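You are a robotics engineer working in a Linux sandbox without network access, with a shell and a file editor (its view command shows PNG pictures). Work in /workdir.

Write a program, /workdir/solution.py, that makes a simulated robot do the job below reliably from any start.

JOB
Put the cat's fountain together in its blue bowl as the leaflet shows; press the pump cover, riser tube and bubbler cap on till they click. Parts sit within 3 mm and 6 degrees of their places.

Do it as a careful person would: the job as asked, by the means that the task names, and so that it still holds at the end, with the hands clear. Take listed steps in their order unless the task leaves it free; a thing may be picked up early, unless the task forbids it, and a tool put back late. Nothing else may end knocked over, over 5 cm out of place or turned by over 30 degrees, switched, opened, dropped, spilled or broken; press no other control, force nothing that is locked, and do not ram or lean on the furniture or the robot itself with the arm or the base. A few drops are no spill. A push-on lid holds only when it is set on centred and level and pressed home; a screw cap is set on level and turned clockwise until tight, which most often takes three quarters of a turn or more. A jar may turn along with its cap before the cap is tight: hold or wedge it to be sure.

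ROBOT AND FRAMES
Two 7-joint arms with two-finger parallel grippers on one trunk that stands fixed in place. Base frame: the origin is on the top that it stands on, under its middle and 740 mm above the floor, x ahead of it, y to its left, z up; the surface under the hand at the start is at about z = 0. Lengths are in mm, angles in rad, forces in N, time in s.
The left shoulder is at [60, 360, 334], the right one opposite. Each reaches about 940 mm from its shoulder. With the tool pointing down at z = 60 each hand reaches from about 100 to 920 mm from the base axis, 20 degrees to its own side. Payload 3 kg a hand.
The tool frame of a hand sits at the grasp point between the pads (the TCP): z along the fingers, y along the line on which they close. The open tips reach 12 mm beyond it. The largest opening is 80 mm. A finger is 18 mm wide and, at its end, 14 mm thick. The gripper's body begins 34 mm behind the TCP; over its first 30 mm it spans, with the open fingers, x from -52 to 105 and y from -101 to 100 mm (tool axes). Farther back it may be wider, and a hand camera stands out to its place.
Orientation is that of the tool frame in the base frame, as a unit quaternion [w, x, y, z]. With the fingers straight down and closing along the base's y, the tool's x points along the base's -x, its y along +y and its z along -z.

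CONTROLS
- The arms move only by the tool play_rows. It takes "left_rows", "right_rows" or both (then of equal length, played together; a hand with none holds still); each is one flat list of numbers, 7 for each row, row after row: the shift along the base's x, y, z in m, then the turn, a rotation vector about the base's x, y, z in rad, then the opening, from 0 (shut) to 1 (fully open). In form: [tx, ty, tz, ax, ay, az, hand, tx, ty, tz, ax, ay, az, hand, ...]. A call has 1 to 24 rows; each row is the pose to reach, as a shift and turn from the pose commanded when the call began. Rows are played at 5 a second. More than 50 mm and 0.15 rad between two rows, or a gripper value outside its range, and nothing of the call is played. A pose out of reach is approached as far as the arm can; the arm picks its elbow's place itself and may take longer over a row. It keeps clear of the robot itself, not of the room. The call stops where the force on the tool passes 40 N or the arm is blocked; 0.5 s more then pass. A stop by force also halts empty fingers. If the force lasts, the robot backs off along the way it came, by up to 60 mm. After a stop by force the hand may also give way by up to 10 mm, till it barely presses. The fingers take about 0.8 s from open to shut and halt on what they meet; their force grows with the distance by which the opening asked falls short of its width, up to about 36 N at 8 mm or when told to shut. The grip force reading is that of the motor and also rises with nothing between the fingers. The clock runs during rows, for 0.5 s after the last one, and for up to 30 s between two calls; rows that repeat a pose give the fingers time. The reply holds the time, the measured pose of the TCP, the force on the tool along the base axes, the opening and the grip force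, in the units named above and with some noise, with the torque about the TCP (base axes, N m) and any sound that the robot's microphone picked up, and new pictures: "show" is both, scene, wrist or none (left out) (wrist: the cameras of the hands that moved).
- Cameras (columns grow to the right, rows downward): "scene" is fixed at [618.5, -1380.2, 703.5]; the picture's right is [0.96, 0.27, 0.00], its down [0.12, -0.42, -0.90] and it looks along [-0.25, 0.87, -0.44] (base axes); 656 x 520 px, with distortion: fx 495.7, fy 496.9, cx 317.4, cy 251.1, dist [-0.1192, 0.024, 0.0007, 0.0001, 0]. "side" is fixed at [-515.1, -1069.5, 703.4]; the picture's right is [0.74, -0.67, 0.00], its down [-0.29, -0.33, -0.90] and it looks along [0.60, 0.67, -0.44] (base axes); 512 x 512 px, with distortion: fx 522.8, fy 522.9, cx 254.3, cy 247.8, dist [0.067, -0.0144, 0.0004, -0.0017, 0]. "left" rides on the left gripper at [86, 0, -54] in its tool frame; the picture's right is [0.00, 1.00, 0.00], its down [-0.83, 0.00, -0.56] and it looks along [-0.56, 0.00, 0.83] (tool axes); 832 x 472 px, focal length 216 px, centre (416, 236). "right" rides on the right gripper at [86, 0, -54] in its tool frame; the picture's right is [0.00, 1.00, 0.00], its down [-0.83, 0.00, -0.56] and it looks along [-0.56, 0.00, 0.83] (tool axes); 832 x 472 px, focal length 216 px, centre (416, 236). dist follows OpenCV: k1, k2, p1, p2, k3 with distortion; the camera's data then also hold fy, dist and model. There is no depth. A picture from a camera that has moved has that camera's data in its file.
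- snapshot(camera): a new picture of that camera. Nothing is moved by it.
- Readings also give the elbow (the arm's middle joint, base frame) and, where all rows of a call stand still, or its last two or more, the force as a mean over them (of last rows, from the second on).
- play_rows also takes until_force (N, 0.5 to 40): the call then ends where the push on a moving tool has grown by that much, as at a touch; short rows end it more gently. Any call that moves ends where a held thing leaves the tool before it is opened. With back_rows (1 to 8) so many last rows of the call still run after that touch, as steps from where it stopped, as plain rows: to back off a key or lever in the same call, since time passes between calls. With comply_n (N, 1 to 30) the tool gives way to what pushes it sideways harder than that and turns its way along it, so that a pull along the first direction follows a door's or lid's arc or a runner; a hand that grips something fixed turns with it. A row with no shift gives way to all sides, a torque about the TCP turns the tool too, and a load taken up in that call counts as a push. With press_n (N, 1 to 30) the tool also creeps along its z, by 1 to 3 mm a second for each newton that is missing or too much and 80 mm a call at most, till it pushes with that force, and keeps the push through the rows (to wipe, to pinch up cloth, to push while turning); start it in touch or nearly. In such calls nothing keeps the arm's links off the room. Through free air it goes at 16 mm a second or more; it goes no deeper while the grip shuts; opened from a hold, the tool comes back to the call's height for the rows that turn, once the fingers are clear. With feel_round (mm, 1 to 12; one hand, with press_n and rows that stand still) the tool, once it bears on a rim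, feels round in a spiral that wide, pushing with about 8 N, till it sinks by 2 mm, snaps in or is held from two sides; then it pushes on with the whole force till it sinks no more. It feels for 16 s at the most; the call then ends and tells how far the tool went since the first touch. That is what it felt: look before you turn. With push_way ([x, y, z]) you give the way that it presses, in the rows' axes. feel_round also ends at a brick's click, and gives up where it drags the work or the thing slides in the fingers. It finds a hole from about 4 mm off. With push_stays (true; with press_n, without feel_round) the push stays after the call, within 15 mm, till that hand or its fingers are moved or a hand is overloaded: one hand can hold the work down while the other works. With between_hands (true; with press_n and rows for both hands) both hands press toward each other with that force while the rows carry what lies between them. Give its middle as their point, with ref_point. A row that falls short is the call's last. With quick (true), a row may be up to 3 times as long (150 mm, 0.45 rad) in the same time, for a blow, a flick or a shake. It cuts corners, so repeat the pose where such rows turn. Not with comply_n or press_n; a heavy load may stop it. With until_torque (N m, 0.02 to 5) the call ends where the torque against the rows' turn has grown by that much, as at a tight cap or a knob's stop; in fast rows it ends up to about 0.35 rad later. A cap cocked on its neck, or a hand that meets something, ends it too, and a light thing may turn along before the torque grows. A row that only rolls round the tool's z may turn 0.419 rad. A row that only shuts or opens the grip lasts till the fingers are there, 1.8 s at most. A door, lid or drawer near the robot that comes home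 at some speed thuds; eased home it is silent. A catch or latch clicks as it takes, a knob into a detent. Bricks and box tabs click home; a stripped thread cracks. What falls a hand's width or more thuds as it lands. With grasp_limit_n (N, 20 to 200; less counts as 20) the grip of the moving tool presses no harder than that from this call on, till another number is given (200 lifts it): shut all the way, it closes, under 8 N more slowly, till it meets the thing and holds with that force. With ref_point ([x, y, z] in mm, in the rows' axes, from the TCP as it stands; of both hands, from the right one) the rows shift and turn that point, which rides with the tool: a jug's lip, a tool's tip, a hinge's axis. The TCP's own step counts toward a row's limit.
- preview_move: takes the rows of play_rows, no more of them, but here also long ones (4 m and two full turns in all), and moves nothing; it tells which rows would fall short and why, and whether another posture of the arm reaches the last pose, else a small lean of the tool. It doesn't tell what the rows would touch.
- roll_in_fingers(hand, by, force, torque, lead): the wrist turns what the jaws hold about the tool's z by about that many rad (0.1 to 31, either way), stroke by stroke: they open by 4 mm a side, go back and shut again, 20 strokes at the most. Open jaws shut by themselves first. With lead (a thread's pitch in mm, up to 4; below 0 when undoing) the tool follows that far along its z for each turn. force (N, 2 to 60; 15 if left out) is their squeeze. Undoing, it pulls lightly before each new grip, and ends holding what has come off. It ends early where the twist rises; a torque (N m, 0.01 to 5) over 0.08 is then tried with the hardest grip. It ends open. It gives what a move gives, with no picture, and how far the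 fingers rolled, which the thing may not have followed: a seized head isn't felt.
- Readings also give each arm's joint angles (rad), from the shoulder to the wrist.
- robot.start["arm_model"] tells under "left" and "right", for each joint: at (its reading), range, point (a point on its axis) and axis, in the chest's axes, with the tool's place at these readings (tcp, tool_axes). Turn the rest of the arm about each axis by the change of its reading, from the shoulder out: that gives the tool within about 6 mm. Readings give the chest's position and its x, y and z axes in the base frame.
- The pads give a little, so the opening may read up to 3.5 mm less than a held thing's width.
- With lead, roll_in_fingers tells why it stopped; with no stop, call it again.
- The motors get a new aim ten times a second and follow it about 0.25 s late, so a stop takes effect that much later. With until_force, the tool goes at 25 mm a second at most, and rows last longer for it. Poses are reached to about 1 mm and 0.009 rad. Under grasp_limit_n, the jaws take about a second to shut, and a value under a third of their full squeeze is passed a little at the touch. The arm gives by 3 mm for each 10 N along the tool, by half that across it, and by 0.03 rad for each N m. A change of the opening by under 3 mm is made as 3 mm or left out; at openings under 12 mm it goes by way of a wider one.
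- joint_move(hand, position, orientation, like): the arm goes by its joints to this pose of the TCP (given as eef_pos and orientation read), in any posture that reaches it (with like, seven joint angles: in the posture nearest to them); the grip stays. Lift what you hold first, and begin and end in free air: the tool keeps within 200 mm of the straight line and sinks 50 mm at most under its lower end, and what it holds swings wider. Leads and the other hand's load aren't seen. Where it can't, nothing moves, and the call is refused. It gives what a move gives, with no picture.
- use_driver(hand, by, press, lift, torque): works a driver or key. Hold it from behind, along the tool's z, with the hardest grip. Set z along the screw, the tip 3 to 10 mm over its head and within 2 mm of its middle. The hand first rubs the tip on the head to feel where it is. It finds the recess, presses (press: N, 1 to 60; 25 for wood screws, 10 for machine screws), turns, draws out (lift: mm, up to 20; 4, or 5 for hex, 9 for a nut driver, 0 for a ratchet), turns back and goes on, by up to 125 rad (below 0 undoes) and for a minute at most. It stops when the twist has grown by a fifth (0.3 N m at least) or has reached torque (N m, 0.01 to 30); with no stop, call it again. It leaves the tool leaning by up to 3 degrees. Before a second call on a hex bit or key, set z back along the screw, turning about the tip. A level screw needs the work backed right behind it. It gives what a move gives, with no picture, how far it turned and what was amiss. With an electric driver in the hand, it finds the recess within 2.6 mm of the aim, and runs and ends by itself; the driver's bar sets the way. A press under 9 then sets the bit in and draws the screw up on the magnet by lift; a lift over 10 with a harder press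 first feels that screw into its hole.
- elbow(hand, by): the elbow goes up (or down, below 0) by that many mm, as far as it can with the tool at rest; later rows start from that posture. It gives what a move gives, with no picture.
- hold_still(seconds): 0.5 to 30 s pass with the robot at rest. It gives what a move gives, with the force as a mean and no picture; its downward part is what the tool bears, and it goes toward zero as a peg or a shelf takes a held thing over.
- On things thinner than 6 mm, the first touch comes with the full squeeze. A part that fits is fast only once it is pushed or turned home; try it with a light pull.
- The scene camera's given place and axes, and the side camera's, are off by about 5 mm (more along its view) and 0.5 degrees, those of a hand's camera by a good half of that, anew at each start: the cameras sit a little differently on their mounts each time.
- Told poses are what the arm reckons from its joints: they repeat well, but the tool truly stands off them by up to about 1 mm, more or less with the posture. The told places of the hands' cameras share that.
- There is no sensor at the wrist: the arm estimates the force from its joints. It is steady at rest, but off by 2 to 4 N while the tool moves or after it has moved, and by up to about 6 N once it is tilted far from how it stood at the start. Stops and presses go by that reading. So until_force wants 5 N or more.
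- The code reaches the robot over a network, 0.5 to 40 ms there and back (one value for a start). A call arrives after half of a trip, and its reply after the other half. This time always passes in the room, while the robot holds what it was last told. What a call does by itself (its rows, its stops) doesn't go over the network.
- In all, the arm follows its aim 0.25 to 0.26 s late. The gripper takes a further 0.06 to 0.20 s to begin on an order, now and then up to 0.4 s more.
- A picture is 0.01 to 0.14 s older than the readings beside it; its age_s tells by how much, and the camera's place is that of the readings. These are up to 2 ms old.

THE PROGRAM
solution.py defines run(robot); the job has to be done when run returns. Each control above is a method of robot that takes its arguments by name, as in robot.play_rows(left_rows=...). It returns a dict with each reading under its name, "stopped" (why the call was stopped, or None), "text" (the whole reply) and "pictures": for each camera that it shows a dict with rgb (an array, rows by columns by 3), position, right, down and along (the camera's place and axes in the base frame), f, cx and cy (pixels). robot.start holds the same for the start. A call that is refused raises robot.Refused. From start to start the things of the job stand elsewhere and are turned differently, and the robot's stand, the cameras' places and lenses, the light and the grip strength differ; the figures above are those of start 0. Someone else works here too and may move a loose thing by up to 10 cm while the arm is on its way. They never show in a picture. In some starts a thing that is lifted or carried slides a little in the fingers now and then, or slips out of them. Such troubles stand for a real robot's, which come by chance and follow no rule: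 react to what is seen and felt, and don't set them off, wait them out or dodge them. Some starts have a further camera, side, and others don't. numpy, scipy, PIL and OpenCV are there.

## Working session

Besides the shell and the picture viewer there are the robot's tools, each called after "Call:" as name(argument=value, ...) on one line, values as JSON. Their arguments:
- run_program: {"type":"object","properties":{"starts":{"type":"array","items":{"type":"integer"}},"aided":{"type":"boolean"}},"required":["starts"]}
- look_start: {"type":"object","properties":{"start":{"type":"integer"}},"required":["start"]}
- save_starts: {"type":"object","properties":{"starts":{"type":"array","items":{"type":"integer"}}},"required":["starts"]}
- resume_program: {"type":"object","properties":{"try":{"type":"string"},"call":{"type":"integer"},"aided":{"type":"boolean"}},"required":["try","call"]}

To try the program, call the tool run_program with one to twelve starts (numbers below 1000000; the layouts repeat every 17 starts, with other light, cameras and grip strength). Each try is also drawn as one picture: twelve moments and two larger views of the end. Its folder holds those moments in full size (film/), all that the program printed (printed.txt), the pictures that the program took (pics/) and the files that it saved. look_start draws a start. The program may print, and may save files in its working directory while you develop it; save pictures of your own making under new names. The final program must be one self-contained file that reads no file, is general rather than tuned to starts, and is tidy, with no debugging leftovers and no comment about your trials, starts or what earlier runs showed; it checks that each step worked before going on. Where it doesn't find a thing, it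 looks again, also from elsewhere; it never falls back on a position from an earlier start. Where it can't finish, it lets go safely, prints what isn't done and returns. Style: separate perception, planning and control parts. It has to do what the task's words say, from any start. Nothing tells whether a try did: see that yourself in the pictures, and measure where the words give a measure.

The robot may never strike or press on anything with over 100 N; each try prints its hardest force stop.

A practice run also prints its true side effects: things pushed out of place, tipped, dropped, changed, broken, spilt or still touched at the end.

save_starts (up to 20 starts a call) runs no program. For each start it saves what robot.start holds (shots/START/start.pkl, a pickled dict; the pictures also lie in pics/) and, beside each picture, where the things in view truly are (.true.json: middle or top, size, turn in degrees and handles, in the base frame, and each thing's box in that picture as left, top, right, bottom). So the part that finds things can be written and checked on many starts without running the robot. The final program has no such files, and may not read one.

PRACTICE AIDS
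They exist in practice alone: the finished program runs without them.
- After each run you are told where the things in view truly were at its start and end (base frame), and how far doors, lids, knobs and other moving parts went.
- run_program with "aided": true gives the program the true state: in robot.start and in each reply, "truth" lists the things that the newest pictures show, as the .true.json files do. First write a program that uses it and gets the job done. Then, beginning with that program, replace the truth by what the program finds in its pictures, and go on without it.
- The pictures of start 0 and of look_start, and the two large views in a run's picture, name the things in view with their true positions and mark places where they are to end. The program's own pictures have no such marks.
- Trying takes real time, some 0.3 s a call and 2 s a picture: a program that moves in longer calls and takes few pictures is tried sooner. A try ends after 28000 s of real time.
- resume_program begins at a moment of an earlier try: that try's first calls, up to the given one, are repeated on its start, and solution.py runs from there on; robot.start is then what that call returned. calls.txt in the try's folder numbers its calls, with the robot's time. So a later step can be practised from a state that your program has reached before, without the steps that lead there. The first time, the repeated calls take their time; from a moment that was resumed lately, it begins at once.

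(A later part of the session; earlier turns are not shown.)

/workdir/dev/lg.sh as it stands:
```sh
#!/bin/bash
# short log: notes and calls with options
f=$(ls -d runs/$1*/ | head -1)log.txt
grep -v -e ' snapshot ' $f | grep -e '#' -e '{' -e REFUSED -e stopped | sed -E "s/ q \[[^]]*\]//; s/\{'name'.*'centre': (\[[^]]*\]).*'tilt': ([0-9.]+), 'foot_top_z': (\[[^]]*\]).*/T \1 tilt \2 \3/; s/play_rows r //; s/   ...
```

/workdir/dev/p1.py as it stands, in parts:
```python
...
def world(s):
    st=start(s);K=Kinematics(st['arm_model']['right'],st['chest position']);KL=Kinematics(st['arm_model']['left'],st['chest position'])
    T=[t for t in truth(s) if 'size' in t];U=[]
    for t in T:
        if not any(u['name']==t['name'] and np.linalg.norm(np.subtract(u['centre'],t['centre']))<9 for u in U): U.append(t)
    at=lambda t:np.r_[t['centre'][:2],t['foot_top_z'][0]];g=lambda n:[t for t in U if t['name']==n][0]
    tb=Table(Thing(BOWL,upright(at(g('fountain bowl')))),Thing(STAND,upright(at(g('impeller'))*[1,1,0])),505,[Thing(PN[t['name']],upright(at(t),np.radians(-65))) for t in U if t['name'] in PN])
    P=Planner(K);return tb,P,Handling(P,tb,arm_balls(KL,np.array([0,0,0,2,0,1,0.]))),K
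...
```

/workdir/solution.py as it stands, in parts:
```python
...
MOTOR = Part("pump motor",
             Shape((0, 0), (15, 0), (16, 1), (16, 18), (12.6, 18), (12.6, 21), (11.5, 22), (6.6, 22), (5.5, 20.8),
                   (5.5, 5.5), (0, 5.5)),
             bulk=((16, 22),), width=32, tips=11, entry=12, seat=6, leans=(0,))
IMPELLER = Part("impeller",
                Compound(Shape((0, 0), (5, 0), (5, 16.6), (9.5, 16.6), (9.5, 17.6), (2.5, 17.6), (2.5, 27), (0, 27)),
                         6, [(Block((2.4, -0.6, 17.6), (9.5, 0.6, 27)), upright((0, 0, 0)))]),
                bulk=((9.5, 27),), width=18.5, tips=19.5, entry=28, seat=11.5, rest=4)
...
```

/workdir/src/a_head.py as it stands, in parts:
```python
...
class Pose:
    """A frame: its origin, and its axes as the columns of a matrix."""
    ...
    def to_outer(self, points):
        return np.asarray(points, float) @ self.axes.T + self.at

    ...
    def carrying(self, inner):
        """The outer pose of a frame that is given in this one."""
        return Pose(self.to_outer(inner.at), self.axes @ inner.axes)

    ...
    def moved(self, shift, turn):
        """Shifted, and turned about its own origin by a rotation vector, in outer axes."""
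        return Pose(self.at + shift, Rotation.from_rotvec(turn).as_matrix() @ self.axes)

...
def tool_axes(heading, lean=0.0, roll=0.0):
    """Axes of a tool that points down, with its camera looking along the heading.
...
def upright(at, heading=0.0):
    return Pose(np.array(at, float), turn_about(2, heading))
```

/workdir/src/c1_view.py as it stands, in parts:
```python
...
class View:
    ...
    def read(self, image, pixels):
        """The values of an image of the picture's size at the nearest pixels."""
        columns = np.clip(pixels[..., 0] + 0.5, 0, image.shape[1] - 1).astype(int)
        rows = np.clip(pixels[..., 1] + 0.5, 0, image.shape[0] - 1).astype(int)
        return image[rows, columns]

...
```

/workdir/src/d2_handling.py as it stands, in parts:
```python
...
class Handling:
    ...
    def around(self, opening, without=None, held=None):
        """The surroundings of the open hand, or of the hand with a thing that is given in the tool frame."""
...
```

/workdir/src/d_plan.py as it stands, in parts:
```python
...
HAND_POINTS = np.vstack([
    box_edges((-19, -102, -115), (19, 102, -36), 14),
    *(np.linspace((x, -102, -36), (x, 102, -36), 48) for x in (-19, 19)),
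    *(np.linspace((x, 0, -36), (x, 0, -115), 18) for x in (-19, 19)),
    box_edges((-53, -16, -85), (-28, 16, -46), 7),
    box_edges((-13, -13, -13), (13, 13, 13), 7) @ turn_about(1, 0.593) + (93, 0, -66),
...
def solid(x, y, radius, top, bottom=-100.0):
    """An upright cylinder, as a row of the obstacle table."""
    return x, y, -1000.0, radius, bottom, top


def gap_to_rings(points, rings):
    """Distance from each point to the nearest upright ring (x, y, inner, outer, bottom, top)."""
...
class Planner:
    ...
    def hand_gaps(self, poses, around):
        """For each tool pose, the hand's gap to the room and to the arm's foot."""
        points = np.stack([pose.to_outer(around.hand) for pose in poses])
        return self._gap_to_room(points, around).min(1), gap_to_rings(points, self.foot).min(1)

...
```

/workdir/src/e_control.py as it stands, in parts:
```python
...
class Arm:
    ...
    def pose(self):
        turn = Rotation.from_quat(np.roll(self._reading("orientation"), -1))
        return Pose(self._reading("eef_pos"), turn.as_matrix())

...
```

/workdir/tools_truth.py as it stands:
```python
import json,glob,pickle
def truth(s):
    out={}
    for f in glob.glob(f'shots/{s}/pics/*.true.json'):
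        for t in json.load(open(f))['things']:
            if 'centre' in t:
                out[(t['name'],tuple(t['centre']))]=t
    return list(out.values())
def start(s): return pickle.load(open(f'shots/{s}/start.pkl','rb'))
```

```bash
cd /workdir && cat > dev/p3.py <<'EOF'
exec(open('dev/p1.py').read().split("if __name__")[0])
from scipy.optimize import differential_evolution as de
def mk(p,lean,reach,hi,side=0,roll=0):
    l=np.radians(abs(lean));x=reach-(11*np.sin(l)+9*np.cos(l));rear=x+11*np.sin(l)-9*np.cos(l)
    tips=hi+min(rear,0)*np.tan(l)
    g=Pose(np.array([x*np.sign(lean),side,tips+11*np.cos(l)+9*np.sin(l)]),tool_axes(0,np.radians(lean)))
    return g.moved(0,[np.radians(roll),0,0])
BODY=HAND_POINTS[np.abs(HAND_POINTS[:,0])<19.1]
for s,p in [(1,MOTOR),(3,MOTOR),(16,MOTOR),(4,IMPELLER),(14,IMPELLER),(9,IMPELLER)][int(sys.argv[1])::2]:
    tb,P,H,K=world(s);th=[t for t in tb.loose if t.kind is p][0]
    if p is IMPELLER: tb.loose=[t for t in tb.loose if t.kind is not MOTOR]
    inw=np.arctan2(-353.8-th.pose.at[1],65.5-th.pose.at[0])
    out=[f'{s} {p.name} {th.pose.at} bowl {tb.bowl.pose.at}']
    for label,side,roll in (('grip',0,0),('roll10',0,10),('roll15',0,15),('roll20',0,20),('roll25',0,25)):
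      ar=H.around(80 if side else p.width+10,th);ar.rings=[r for r in ar.rings if np.hypot(r[0]-th.pose.at[0],r[1]-th.pose.at[1])<r[3]+170]
      for sg,lo,hi in ((0,15,55),(np.pi,-70,-35)):
        def f(x,full=False):
            g=upright(th.pose.at,inw+sg+x[2]).carrying(mk(p,x[0],x[1],p.tips+3,x[3]*side,x[4]*roll));room,foot=P.hand_gaps([g],ar)
            room=min(room[0],gap_to_rings(g.to_outer(BODY),[solid(*tb.bowl.pose.at[:2],92,60)]).min())
            return (room,foot[0]) if full else -min(room,20*foot[0]-6)
        r=de(f,[(lo,hi),(7,14),(-1.2,1.2),(-1,1),(-1,1)],maxiter=40,popsize=10,seed=0,polish=False,tol=0)
        out.append('   %s room,foot %s x %s'%(label,np.round(f(r.x,1),1),r.x*[1,1,57.3,side,roll]))
    print('\n'.join(out),flush=True)
EOF
(OMP_NUM_THREADS=1 python3 dev/p3.py 0 > /tmp/a.txt & OMP_NUM_THREADS=1 python3 dev/p3.py 1 > /tmp/b.txt; wait); cat /tmp/a.txt /tmp/b.txt
```

```text
1 pump motor [ 173. -330.    0.] bowl [ 310. -350.    0.]
   grip room,foot [1.  0.4] x [36.96 12.47 -2.16 -0.    0.  ]
   grip room,foot [-10.3  -0.2] x [-54.16  10.54  -0.9   -0.    -0.  ]
   roll10 room,foot [1.  0.4] x [36.6  12.02 -2.5  -0.    1.47]
   roll10 room,foot [-7.5 -0.1] x [-55.93  13.42   4.02  -0.    -9.66]
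   roll15 room,foot [1.4 0.5] x [33.72  8.64 -6.78  0.   14.63]
   roll15 room,foot [-7.2 -0. ] x [-55.2   12.58   2.93   0.   -14.98]
   roll20 room,foot [1.3 0.4] x [ 34.29  10.6  -10.34   0.    17.39]
   roll20 room,foot [-6.5 -0. ] x [-54.16  12.36   2.02   0.   -19.91]
   roll25 room,foot [1.4 0.4] x [ 34.48  11.4  -12.2   -0.    18.12]
   roll25 room,foot [-5.9  0. ] x [-52.97  11.87   1.14  -0.   -22.86]
16 pump motor [ 167. -311.    0.] bowl [ 310. -350.    0.]
   grip room,foot [0.6 0.3] x [ 35.04   7.01 -15.64   0.    -0.  ]
   grip room,foot [-6.7 -0. ] x [-55.56  10.17 -16.24   0.    -0.  ]
   roll10 room,foot [2.5 0.5] x [ 33.06   7.21 -29.77  -0.     9.96]
   roll10 room,foot [-5.7  0.2] x [-52.91   9.79 -13.4    0.    -9.69]
   roll15 room,foot [2.8 0.4] x [ 32.99   7.77 -28.43   0.    10.93]
   roll15 room,foot [-4.9  0.5] x [-51.04   8.97 -12.78  -0.   -14.32]
   roll20 room,foot [2.8 0.4] x [ 32.89   7.3  -28.72   0.    10.42]
   roll20 room,foot [-4.9  0.3] x [-49.49   8.2  -11.93   0.   -17.15]
   roll25 room,foot [2.8 0.4] x [ 33.12   8.31 -27.7   -0.    11.56]
   roll25 room,foot [-4.9  0.3] x [-49.83   8.17 -11.98  -0.   -16.3 ]
14 impeller [ 152. -415.    4.] bowl [ 310. -350.    0.]
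   grip room,foot [-6.7 -0. ] x [38.5  10.56 -0.1  -0.   -0.  ]
   grip room,foot [-16.6  -0.5] x [-56.08  10.05   1.6   -0.    -0.  ]
   roll10 room,foot [5.  0.6] x [ 38.86  10.31  -2.49   0.   -10.  ]
   roll10 room,foot [-3.9  0.1] x [-56.41  10.22   0.14   0.     9.99]
   roll15 room,foot [9.3 0.8] x [ 39.7   10.91  -4.28  -0.   -13.65]
   roll15 room,foot [1.3 0.4] x [-55.95   9.99  -0.21  -0.    14.98]
   roll20 room,foot [9.3 0.8] x [ 39.73  10.91  -4.25   0.   -13.63]
   roll20 room,foot [6.8 0.7] x [-55.02   9.68  -0.45   0.    19.99]
   roll25 room,foot [9.3 0.8] x [ 39.7   10.93  -4.35   0.   -13.62]
   roll25 room,foot [7.4 0.7] x [-54.84   9.69  -0.27   0.    20.47]
3 pump motor [ 142. -267.    0.] bowl [ 283. -348.    0.]
   grip room,foot [-1.8  2.7] x [42.04 12.29 25.96  0.   -0.  ]
   grip room,foot [4.2 0.5] x [-54.14  10.51  30.03   0.     0.  ]
   roll10 room,foot [4.6 0.5] x [35.91  8.94 23.49 -0.    8.73]
   roll10 room,foot [4.3 0.6] x [-58.11  12.73  25.94  -0.    -9.98]
   roll15 room,foot [5.8 0.6] x [36.74 13.97 14.11  0.   13.69]
   roll15 room,foot [8.5 0.7] x [-50.05   9.12  39.17   0.     4.28]
   roll20 room,foot [5.7 0.8] x [36.91 14.   13.99  0.   13.85]
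   roll20 room,foot [8.1 0.9] x [-50.06   8.79  39.48   0.     4.32]
   roll25 room,foot [5.8 0.6] x [36.77 13.99 14.14  0.   13.7 ]
   roll25 room,foot [8.5 0.7] x [-50.13   9.16  39.12   0.     4.37]
4 impeller [ 143. -429.    4.] bowl [ 310. -350.    0.]
   grip room,foot [-2.   0.2] x [ 39.91   7.53 -18.    -0.    -0.  ]
   grip room,foot [-4.7  0.1] x [-69.91   7.   -16.43   0.    -0.  ]
   roll10 room,foot [9.2 0.8] x [38.27 11.51  0.13  0.   -9.98]
   roll10 room,foot [-0.2  0.3] x [-55.83  10.17  -6.26   0.    10.  ]
   roll15 room,foot [10.5  0.8] x [ 39.9   11.7    0.33  -0.   -11.37]
   roll15 room,foot [6.7 0.6] x [-55.38  10.35  -1.53  -0.    14.98]
   roll20 room,foot [10.5  0.9] x [ 38.57  11.67   0.4   -0.   -10.88]
   roll20 room,foot [10.8  0.9] x [-55.27  10.5   -1.91   0.    17.66]
   roll25 room,foot [10.5  0.8] x [ 38.78  11.69   0.39  -0.   -10.99]
   roll25 room,foot [10.8  0.8] x [-55.59  10.18  -4.4   -0.    17.66]
9 impeller [ 134. -442.    4.] bowl [ 310. -350.    0.]
   grip room,foot [2.9 0.5] x [36.79  8.06 26.11 -0.    0.  ]
   grip room,foot [13.9  1. ] x [-55.17  10.29 -13.8    0.     0.  ]
   roll10 room,foot [10.3  0.8] x [35.72 10.58 14.96 -0.   -8.76]
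   roll10 room,foot [14.7  1.1] x [-55.29  10.35 -12.25   0.     2.45]
   roll15 room,foot [10.3  0.8] x [37.76 10.78 14.59  0.   -9.36]
   roll15 room,foot [14.7  1. ] x [-55.27  10.34 -12.28   0.     2.36]
   roll20 room,foot [10.3  0.8] x [36.44 10.65 14.84  0.   -8.97]
   roll20 room,foot [14.7  1. ] x [-55.27  10.33 -12.29   0.     2.43]
   roll25 room,foot [10.3  0.8] x [36.07 10.63 14.89  0.   -8.88]
   roll25 room,foot [14.7  1.1] x [-55.34  10.41 -12.3    0.     2.49]
```

```bash
cd /workdir
dev/lg.sh 012 170 | grep -v route | head -130
```

```text
 # cal [-0.51 0.36 3.78 0.02 -0.04 -0.06] [ 310.57 -347.9 0. ] 0.6642932891845703
 # ===== pump motor
 # lean 0 h [220. 200.] [ 0.4 0.4 0.55 2.55 2.44 -0.32 0.89] [-0.65 0.23 0.85 2.67 2.64 -0.36 0.31] 0.2605884075164795
 # seen [ 267.76 -152.07 -0.08] 0.7952941656112671 truth [268.0, -153.0, 11.0]
20 t 28.2 [267.6, -152.1, 21.2] F [0.8, -0.3, 0.9] w 52.1 0.1 {'until_force': 10} 
21 t 29.9 [268.0, -152.4, 21.3] F [0.6, -0.5, 0.6] w 31.0 30.0 {'grasp_limit_n': 40.0} 
 # grip 31.0 [ 0.24 -0.33 -0.7 ]
 # held0 [-0.09 -0.52 0.58] 0.72 361 free [ 0.25 -0.54 0.39] [-0.24 0.3 ] 0.72
 # held [ 0.1 -0.67 0.52] 0.67 367 free [ 0.46 -0.72 0.28] [-0.21 0.21] 0.66
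 # bowl [ 310.44 -347.77 0.12] 0.7 937
27 t 37.1 [310.8, -348.3, 41.7] F [0.3, -0.7, 0.6] w 31.0 30.2 {'until_force': 10} 
 # held [ 0.08 -0.71 0.49] 0.56 366 free [ 0.59 -0.84 0.22] [-0.42 0.25] 0.58
 # bowl [ 310.36 -347.86 -0.29] 0.64 794
 # entry [ 0.25 0.1 14.68]
30 t 40.1 [310.2, -348.7, 27.2] F [1.9, -2.2, 4.9] w 31.0 30.1 {'until_force': 15} 
 # down [-0.43 -0.24 5.98] [ 1.9 -2.2 4.9]
 # held [ 0.27 -1.03 0.49] 0.61 302 free [ 0.76 -1.01 0.28] [-0.45 0.09] 0.61
 # foot [-0.72 -0.01 5.98] T [310.0, -349.0, 17.0] tilt 0 [6.0, 28.0]
 # after [ 310.41 -348.15 6.4 ] [-0.16 -0. ] 0.62 T [310.0, -349.0, 17.0] tilt 0 [6.0, 28.0]
 # saved 1
 # ===== impeller
 # lean 0 h [100. 200.] [-1.15 0.13 0.46 2.91 2.67 -0.13 1.18] [-0.75 0.21 0.94 2.67 2.67 -0.38 0.28] 0.21355700492858887
 # seen [ 166.96 -493.66 4.01] 0.5260944366455078 truth [167.0, -494.0, 18.0]
41 t 52.4 [167.6, -494.3, 34.3] F [0.7, -0.8, 1.5] w 39.8 0.1 {'until_force': 10} 
42 t 53.5 [167.6, -494.3, 34.3] F [0.7, -0.8, 1.6] w 18.0 29.7 {'grasp_limit_n': 40.0} 
 # grip 18.0 [ 0.64 -0.64 -0.2 ]
 # held0 [0.24 0.75 0.2 ] 0.55 228 free [ 2.72 0.48 -1.5 ] [-0.17 0.01] 0.67
 # held [ 3.2 -0.71 -1.5 ] 0.7 246 free [ 3.17 -0.7 -1.42] [-0.37 -0.01] 0.68
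 # bowl [ 310.53 -347.7 -0.02] 0.67 834
 # target [ 309.99 -347.92 5.98] 0.57 288
48 t 60.4 [312.7, -347.6, 68.1] F [1.4, -0.6, 0.7] w 17.8 30.0 {'until_force': 10} 
 # held [ 3.05 -0.76 -1.5 ] 0.75 245 free [ 3.45 -1.03 -1.76] [-0.21 0.63] 0.76
 # bowl [ 310.34 -347.74 0.06] 0.66 827
 # target [ 309.74 -347.97 6.08] 0.55 281
 # entry [ 0.42 -0.24 31.45]
51 t 65.0 [312.6, -347.9, 41.7] F [-1.5, -3.1, 1.0] w 17.8 30.5 {'until_force': 15} 
 # down [-0.35 -0.14 9.65] [-1.5 -3.1 1. ]
 # held [ 2.83 -1.02 -1.49] 0.81 166 free [ 0.92 -1. -0.24] [-0.3 -0.02] 0.7
 # foot [-0.23 0.18 9.66] T [312.0, -348.0, 25.0] tilt 1 [11.0, 38.0]
 # after [ 311.42 -347.24 10.79] [0.09 0.03] 0.77 T [312.0, -348.0, 25.0] tilt 0 [11.0, 38.0]
 # saved 2
 # ===== pump cover
 # lean 0 h [260. 220.] [ 0.91 0.19 0.39 2.85 2.58 -0.13 0.46] [-0.58 0.24 0.78 2.68 2.62 -0.34 -0.01] 0.22673535346984863
 # seen [ 150.17 -190.76 -0.04] 0.8126180768013 truth [151.0, -191.0, 15.0]
62 t 76.5 [150.0, -190.7, 16.2] F [1.3, -0.2, 1.8] w 51.8 0.0 {'until_force': 10} 
63 t 77.9 [150.0, -190.7, 16.2] F [1.0, -0.1, 1.8] w 31.2 30.3 {'grasp_limit_n': 40.0} 
 # grip 31.2 [-0.17 0.06 0.2 ]
 # held0 [ 0.22 -0.38 -0.26] 0.82 277 free [ 0.41 -0.33 -0.28] [-0.6 -0.04] 0.82
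 # held [ 0.15 -0.65 -0.25] 0.7 277 free [ 0.12 -0.69 -0.21] [-0.32 0.1 ] 0.69
 # bowl [ 310.54 -347.81 -0.12] 0.63 828
 # target [ 310.9 -347.69 5.87] 0.56 220
70 t 86.7 [311.6, -348.1, 52.9] F [0.7, -0.5, 0.5] w 31.2 29.9 {'until_force': 10} 
 # held [-0.02 -0.77 -0.27] 0.74 281 free [ 0.44 -0.82 -0.35] [-0.44 0.26] 0.76
 # bowl [ 310.55 -347.93 -0.24] 0.62 776
 # target [ 310.83 -347.83 5.75] 0.58 178
 # entry [ 0.1 0.28 30.68]
73 t 89.4 [311.8, -348.6, 41.1] F [0.3, -1.0, 9.3] w 31.2 30.7 {'until_force': 15} 
 # down [ 0.5 -0.19 25.07] [ 0.3 -1. 9.3]
74 t 91.5 [311.6, -348.3, 41.0] F [1.8, -1.6, 13.0] w 31.2 30.1 {'press_n': 15, 'push_way': [0, 0, -1]} 
 # press 15 [ 0.34 0.09 24.97] [ 1.8 -1.6 13. ]
75 t 93.7 [311.7, -348.4, 39.9] F [0.6, -0.7, 21.6] w 31.2 30.5 {'press_n': 22, 'push_way': [0, 0, -1]} ['heard: snap']
 # press 22 [ 0.4 0.01 23.87] [ 0.6 -0.7 21.6]
 # held [ 0.47 -1.14 -0.26] 0.78 283 free [ 0.58 -1.19 -0.23] [-0.28 0.24] 0.79
 # foot [-0.21 -0.03 23.88] T [311.0, -349.0, 38.0] tilt 0 [24.0, 53.0]
 # after [ 310.99 -348.12 24.45] [-0. 0.08] 0.81 T [311.0, -349.0, 39.0] tilt 0 [24.0, 53.0]
 # saved 3
 # ===== foam sleeve
 # lean 0 h [160. 220.] [-1.25 0.33 0.44 2.61 2.58 -0.27 0.06] [-0.67 0.22 0.86 2.67 2.65 -0.36 -0.05] 0.3023390769958496
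 # seen [ 213.58 -578.69 -0.14] 0.7917646169662476 truth [213.0, -579.0, 13.0]
86 t 105.3 [213.4, -579.0, 24.1] F [0.8, -0.5, 2.4] w 75.1 0.1 {'until_force': 10} 
87 t 107.5 [213.4, -579.0, 24.3] F [0.9, -0.5, 2.6] w 52.8 0.8 {'grasp_limit_n': 20} 
 # grip 52.8 [-0.18 -0.31 0.3 ]
 # held0 [ 0.13 -0.52 -0.62] 0.56 314 free [ 1.43 -0.48 -1.39] [-0.59 -0.05] 0.72
 # held [ 0.63 -1.08 -1.34] 0.63 329 free [ 1.42 -1.06 -1.62] [-0.91 -0.07] 0.63
 # bowl [ 310.41 -347.78 -0.24] 0.64 750
94 t 115.5 [311.4, -349.1, 44.8] F [0.9, -0.3, 1.8] w 53.8 3.2 {'until_force': 10} 
 # held [ 0.06 -0.71 -1.24] 0.72 302 free [ 0.14 -0.68 -1.18] [-0.48 -0.06] 0.72
 # bowl [ 310.41 -347.98 -0.09] 0.62 550
 # entry [-0.13 -0.03 15.44]
97 t 118.5 [310.8, -348.0, 30.8] F [0.4, -0.1, 4.1] w 54.5 5.3 {'until_force': 15} 
 # down [-0.26 0.59 5.65] [ 0.4 -0.1 4.1]
 # held [-0.71 -0.81 -1.21] 0.74 185 free [-0.76 -0.8 -1.11] [ 0.05 -0.43] 0.73
 # foot [0.27 1.16 5.68] T [311.0, -348.0, 19.0] tilt 0 [6.0, 32.0]
 # after [ 310.6 -346.97 5.53] [0.06 0.02] 0.82 T [311.0, -348.0, 19.0] tilt 0 [6.0, 32.0]
 # saved 4
 # ===== riser tube
 # lean 0 h [320. 220.] [-0.52 0.29 -0.26 2.43 0.18 0.44 -0.23] [-0.93 0.19 1.11 2.67 2.7 -0.42 -0.12] 0.254380464553833
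 # seen [ 400.84 -711.24 -0.05] 0.8886463642120361 truth [402.0, -712.0, 35.0]
111 t 135.3 [400.4, -710.8, 45.0] F [0.5, -0.7, 0.9] w 39.4 0.0 {'until_force': 10} 
112 t 136.4 [400.5, -710.7, 44.9] F [1.1, -1.2, 1.0] w 17.8 30.1 {'grasp_limit_n': 40.0} 
 # grip 17.8 [-0.34 0.54 0.9 ]
 # held0 [ 0.54 -0.17 -1.04] 0.75 200 free [ 0.96 -0.2 -1.25] [-0.2 0.22] 0.74
116 joint_move REFUSED it found no way there; nothing moved [-0.83 0.23 0.62 2.53 1.9 -0.18 -0.05]
117 joint_move REFUSED it found no way there; nothing moved [-0.75 0.11 0.79 2.66 2.01 -0.42 0.23]
 # held [ 0.86 -0.66 -1.08] 0.75 203 free [ 1.28 -0.85 -1.01] [-0.52 0.12] 0.78
 # bowl [ 310.57 -347.77 -0.07] 0.66 682
 # target [ 311.02 -347.94 23.97] 0.65 238
122 t 146.5 [312.3, -348.0, 105.6] F [1.2, -1.4, 0.3] w 17.8 30.3 {'until_force': 10} 
 # held [ 1.5 -1.15 -1.09] 0.67 204 free [ 1.41 -0.9 -0.89] [-0.44 -0.01] 0.77
 # bowl [ 310.43 -347.97 -0. ] 0.64 669
 # target [ 310.83 -348.17 24.06] 0.64 218
 # entry [-0.53 0.25 56.11]
125 t 150.0 [312.7, -348.4, 89.2] F [-0.5, -0.5, 9.9] w 17.8 30.4 {'until_force': 15} 
 # down [-0.19 -0.37 44.12] [-0.5 -0.5 9.9]
126 t 152.2 [313.1, -348.3, 88.9] F [-1.8, -0.3, 17.9] w 17.8 30.6 {'press_n': 15, 'push_way': [0, 0, -1]} 
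 # press 15 [ 0.13 -0.29 43.82] [-1.8 -0.3 17.9]
127 t 154.3 [312.9, -347.8, 88.0] F [-2.1, -1.6, 21.9] w 17.8 29.9 {'press_n': 22, 'push_way': [0, 0, -1]} ['heard: snap']
 # press 22 [ 0.13 0.18 42.91] [-2.1 -1.6 21.9]
 # held [ 1.31 -0.96 -1.1 ] 0.73 205 free [ 1.34 -0.99 -0.85] [-0.44 0.1 ] 0.77
 # foot [ 0.39 0.15 42.91] T [311.0, -349.0, 78.0] tilt 0 [43.0, 113.0]
 # after [ 311.43 -348.14 43.76] [0.13 0.16] 0.88 T [311.0, -349.0, 78.0] tilt 0 [43.0, 113.0]
 # saved 5
 # ===== filter holder
 # lean -47 h [345. 320.] [-0.62 0.51 0.13 2.21 -0.24 1.25 -0.05] [-0.81 -0.06 0.62 2.72 0.4 1.26 0.2 ] 0.17675161361694336
 # seen [ 375.07 -559.7 -0.51] 0.8418216705322266 truth [375.0, -560.0, 11.0]
141 t 172.1 [375.1, -559.1, 24.8] F [0.3, -1.0, 2.6] w 61.7 0.0 {'until_force': 10} 
142 t 173.7 [375.2, -559.2, 24.9] F [0.6, -1.0, 3.3] w 40.8 29.2 {'grasp_limit_n': 40.0} 
 # grip 40.8 [ 0.13 0.5 -0.68]
 # held0 [-0.06 0.14 -0.05] 0.79 781 free [ 0.03 0.23 -0.35] [-0.48 -0.4 ] 0.83
 # held [-0.01 -0.07 -0.04] 0.8 781 free [ 0.06 -0. 0.04] [-0.54 -0.51] 0.82
 # bowl [ 312.74 -351.19 0.09] 0.83 18
148 t 181.8 [312.2, -350.7, 93.9] F [1.6, -2.1, 1.4] w 40.8 29.8 {'until_force': 10} 
 # held [ 0.36 -0.04 0.03] 0.84 752 free [ 0.39 -0.01 0.15] [-0.41 -0.42] 0.84
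 # bowl [ 311.7 -348.77 0.06] 0.64 60
 # entry [ 0.07 -0.24 63.18]
151 t 187.7 [311.4, -347.9, 61.2] F [-0.2, -0.2, 5.9] w 40.8 29.7 {'until_force': 15} 
 # down [ 0.01 0.59 35.59] [-0.2 -0.2 5.9]
 # held [ 0.33 -0.07 0.03] 0.8 668 free [ 0.29 -0.08 -0.05] [-0.09 -0.29] 0.81
 # foot [-0.03 0.58 35.59] T [311.0, -348.0, 47.0] tilt 0 [36.0, 58.0]
 # after [ 311.48 -347.86 35.33] [-0.28 -0.2 ] 0.61 T [311.0, -348.0, 47.0] tilt 0 [36.0, 58.0]
```

```bash
cd /workdir && dev/lg.sh 014 170 | grep -v route | tail -62
```

```text
55 t 259.7 [394.0, -135.0, 26.4] F [0.9, -1.1, 0.5] w 27.4 29.9 {'grasp_limit_n': 40.0} 
 # grip 27.4 [ 0.25 -0.19 -0.6 ]
 # held0 [0.05 0.61 0.43] 0.8 328 free [0.09 0.63 0.36] [-0.37 -0.28] 0.79
 # no level way
58 joint_move REFUSED it found no way there; nothing moved [ 1.8 0.1 -1. 2.64 1.54 -0.08 -0.6 ]
 # no level way
 # held [ 0.62 -0.34 0.46] 0.71 326 free [ 0.63 -0.35 0.58] [-0.45 -0.2 ] 0.76
 # bowl [ 310.75 -349.13 0.27] 0.66 86
 # target [ 311.75 -349.3 43.27] 0.0 0
64 t 275.3 [312.8, -349.3, 139.9] F [0.1, -0.9, -0.3] w 27.4 29.8 {'until_force': 10} 
 # held [ 0.3 -0.5 0.27] 0.67 330 free [ 0.36 -0.52 0.22] [-0.45 -0.3 ] 0.76
 # bowl [ 310.93 -348.79 0.08] 0.68 107
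 # target [ 311.93 -348.96 43.08] 0.0 0
 # entry [ 0.14 -0.38 107.99]
67 t 282.2 [312.7, -348.5, 81.0] F [-0.8, -2.6, 1.4] w 27.4 29.8 {'until_force': 15} 
 # down [ 0.22 0.6 54.19] [-0.8 -2.6 1.4]
 # held [ 0.33 -0.66 0.39] 0.7 277 free [ 0.31 -0.67 0.54] [-0.41 -0.3 ] 0.71
 # foot [ 0.07 0.65 54.31] T [312.0, -349.0, 65.0] tilt 0 [54.0, 76.0]
 # after [ 312.21 -348.29 54.45] [-0.17 0.13] 0.73 T [312.0, -349.0, 65.0] tilt 0 [54.0, 76.0]
 # saved 9
 # ===== spout cup
 # lean 0 h [300. 220.] [ 0.98 0.4 0.45 2.48 2.61 -0.34 -0.19] [ 1.71 -0.17 -1.55 2.66 2.79 -0.51 -0.23] 0.18935012817382812
 # seen [139.7 -65.07 0.03] 0.8795315623283386 truth [141.0, -66.0, 14.0]
78 t 294.3 [139.6, -65.0, 22.3] F [-0.2, -1.5, 1.4] w 74.4 0.1 {'until_force': 10} 
79 t 295.7 [139.4, -65.1, 22.3] F [0.3, -1.0, 0.9] w 52.1 29.9 {'grasp_limit_n': 40.0} 
 # grip 52.1 [-0.3 -0.03 -0.7 ]
 # held0 [-0.38 -0.07 0.7 ] 0.6 367 free [-0. -0.04 0.52] [-0.02 -0.37] 0.6
83 joint_move REFUSED it found no way there; nothing moved [ 1.71 -0.17 -1.55 2.66 2.79 -0.51 -0.23]
 # held [-0.39 -0.92 0.61] 0.63 369 free [ 0.23 -0.78 0.29] [-0. -0.32] 0.66
 # bowl [ 311.01 -348.56 0.09] 0.73 376
 # target [ 310.34 -348.87 43.07] 0.72 81
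87 t 305.2 [310.9, -349.7, 135.6] F [0.2, -1.4, 0.9] w 52.1 30.4 {'until_force': 10} 
 # held [ 0.54 -0.79 0.57] 0.64 369 free [ 0.47 -0.66 0.54] [-0.17 -0.49] 0.64
 # bowl [ 310.98 -348.7 0.24] 0.71 348
 # target [ 312.28 -347.84 43.24] 0.66 67
 # entry [ 0.16 0.13 108.32]
90 t 311.4 [312.9, -348.3, 98.9] F [-1.3, -0.3, 6.9] w 52.1 30.0 {'until_force': 15} 
 # down [-0.36 -0.18 76.23] [-1.3 -0.3 6.9]
 # held [ 0.43 -0.85 0.56] 0.54 332 free [ 0.4 -0.85 0.56] [ 0.11 -0.19] 0.55
 # foot [-0.32 -0.06 76.22] T [312.0, -348.0, 90.0] tilt 0 [76.0, 104.0]
 # after [ 311.5 -348.2 76.14] [0.24 0.01] 0.76 T [312.0, -348.0, 90.0] tilt 0 [76.0, 104.0]
 # saved 10
 # ===== bubbler cap
 # lean 0 h [280. 240.] [-0.3 0.55 -0.77 2.47 1. 0.45 -0.55] [ 1.87 -0.17 -1.71 2.66 2.77 -0.48 -0.55] 0.23485589027404785
 # seen [ 203.91 -779.36 0. ] 0.876389741897583 truth [205.0, -779.0, 8.0]
103 t 326.2 [203.4, -779.3, 13.0] F [0.7, -1.7, 0.7] w 43.9 0.1 {'until_force': 10} 
104 t 327.3 [203.3, -779.3, 13.2] F [-0.3, -1.3, 0.5] w 23.0 29.4 {'grasp_limit_n': 40.0} 
 # grip 23.0 [-0.61 0.06 -0.3 ]
 # held0 [-0.37 -0.24 0.29] 0.91 111 free [ 0.15 -0.23 0.03] [-0.68 -0.38] 0.9
109 joint_move REFUSED it found no way there; nothing moved [ 1.4 -0.22 -1.21 2.74 2.73 -0.52 -0.45]
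 # held [ 0.09 -0.54 0.27] 0.83 111 free [ 0.32 -0.55 0.11] [-0.16 -0.07] 0.85
 # bowl [ 311.01 -348.8 0.36] 0.71 349
 # target [ 311.63 -347.7 43.35] 0.64 78
 # entry [ 0.39 0.41 116.32]
115 t 341.9 [312.6, -348.4, 119.4] F [0.4, -0.3, 13.6] w 23.0 30.1 {'until_force': 15} 
 # down [ 0.46 -0.5 105.82] [ 0.4 -0.3 13.6]
116 t 344.0 [313.0, -348.1, 118.6] F [-0.7, -0.7, 17.7] w 23.0 30.1 {'press_n': 15, 'push_way': [0, 0, -1]} ['heard: snap']
 # press 15 [ 0.82 -0.23 105.02] [-0.7 -0.7 17.7]
 # held [ 0.14 -0.6 0.26] 0.72 109 free [ 0.64 -0.67 0.06] [-0.49 0.09] 0.74
 # foot [ 0.74 -0.25 105. ] T [312.0, -349.0, 113.0] tilt 1 [105.0, 121.0]
 # after [ 311.51 -348.17 105.4 ] [-0.02 0.23] 0.85 T [311.0, -349.0, 113.0] tilt 0 [105.0, 121.0]
 # saved 11
```

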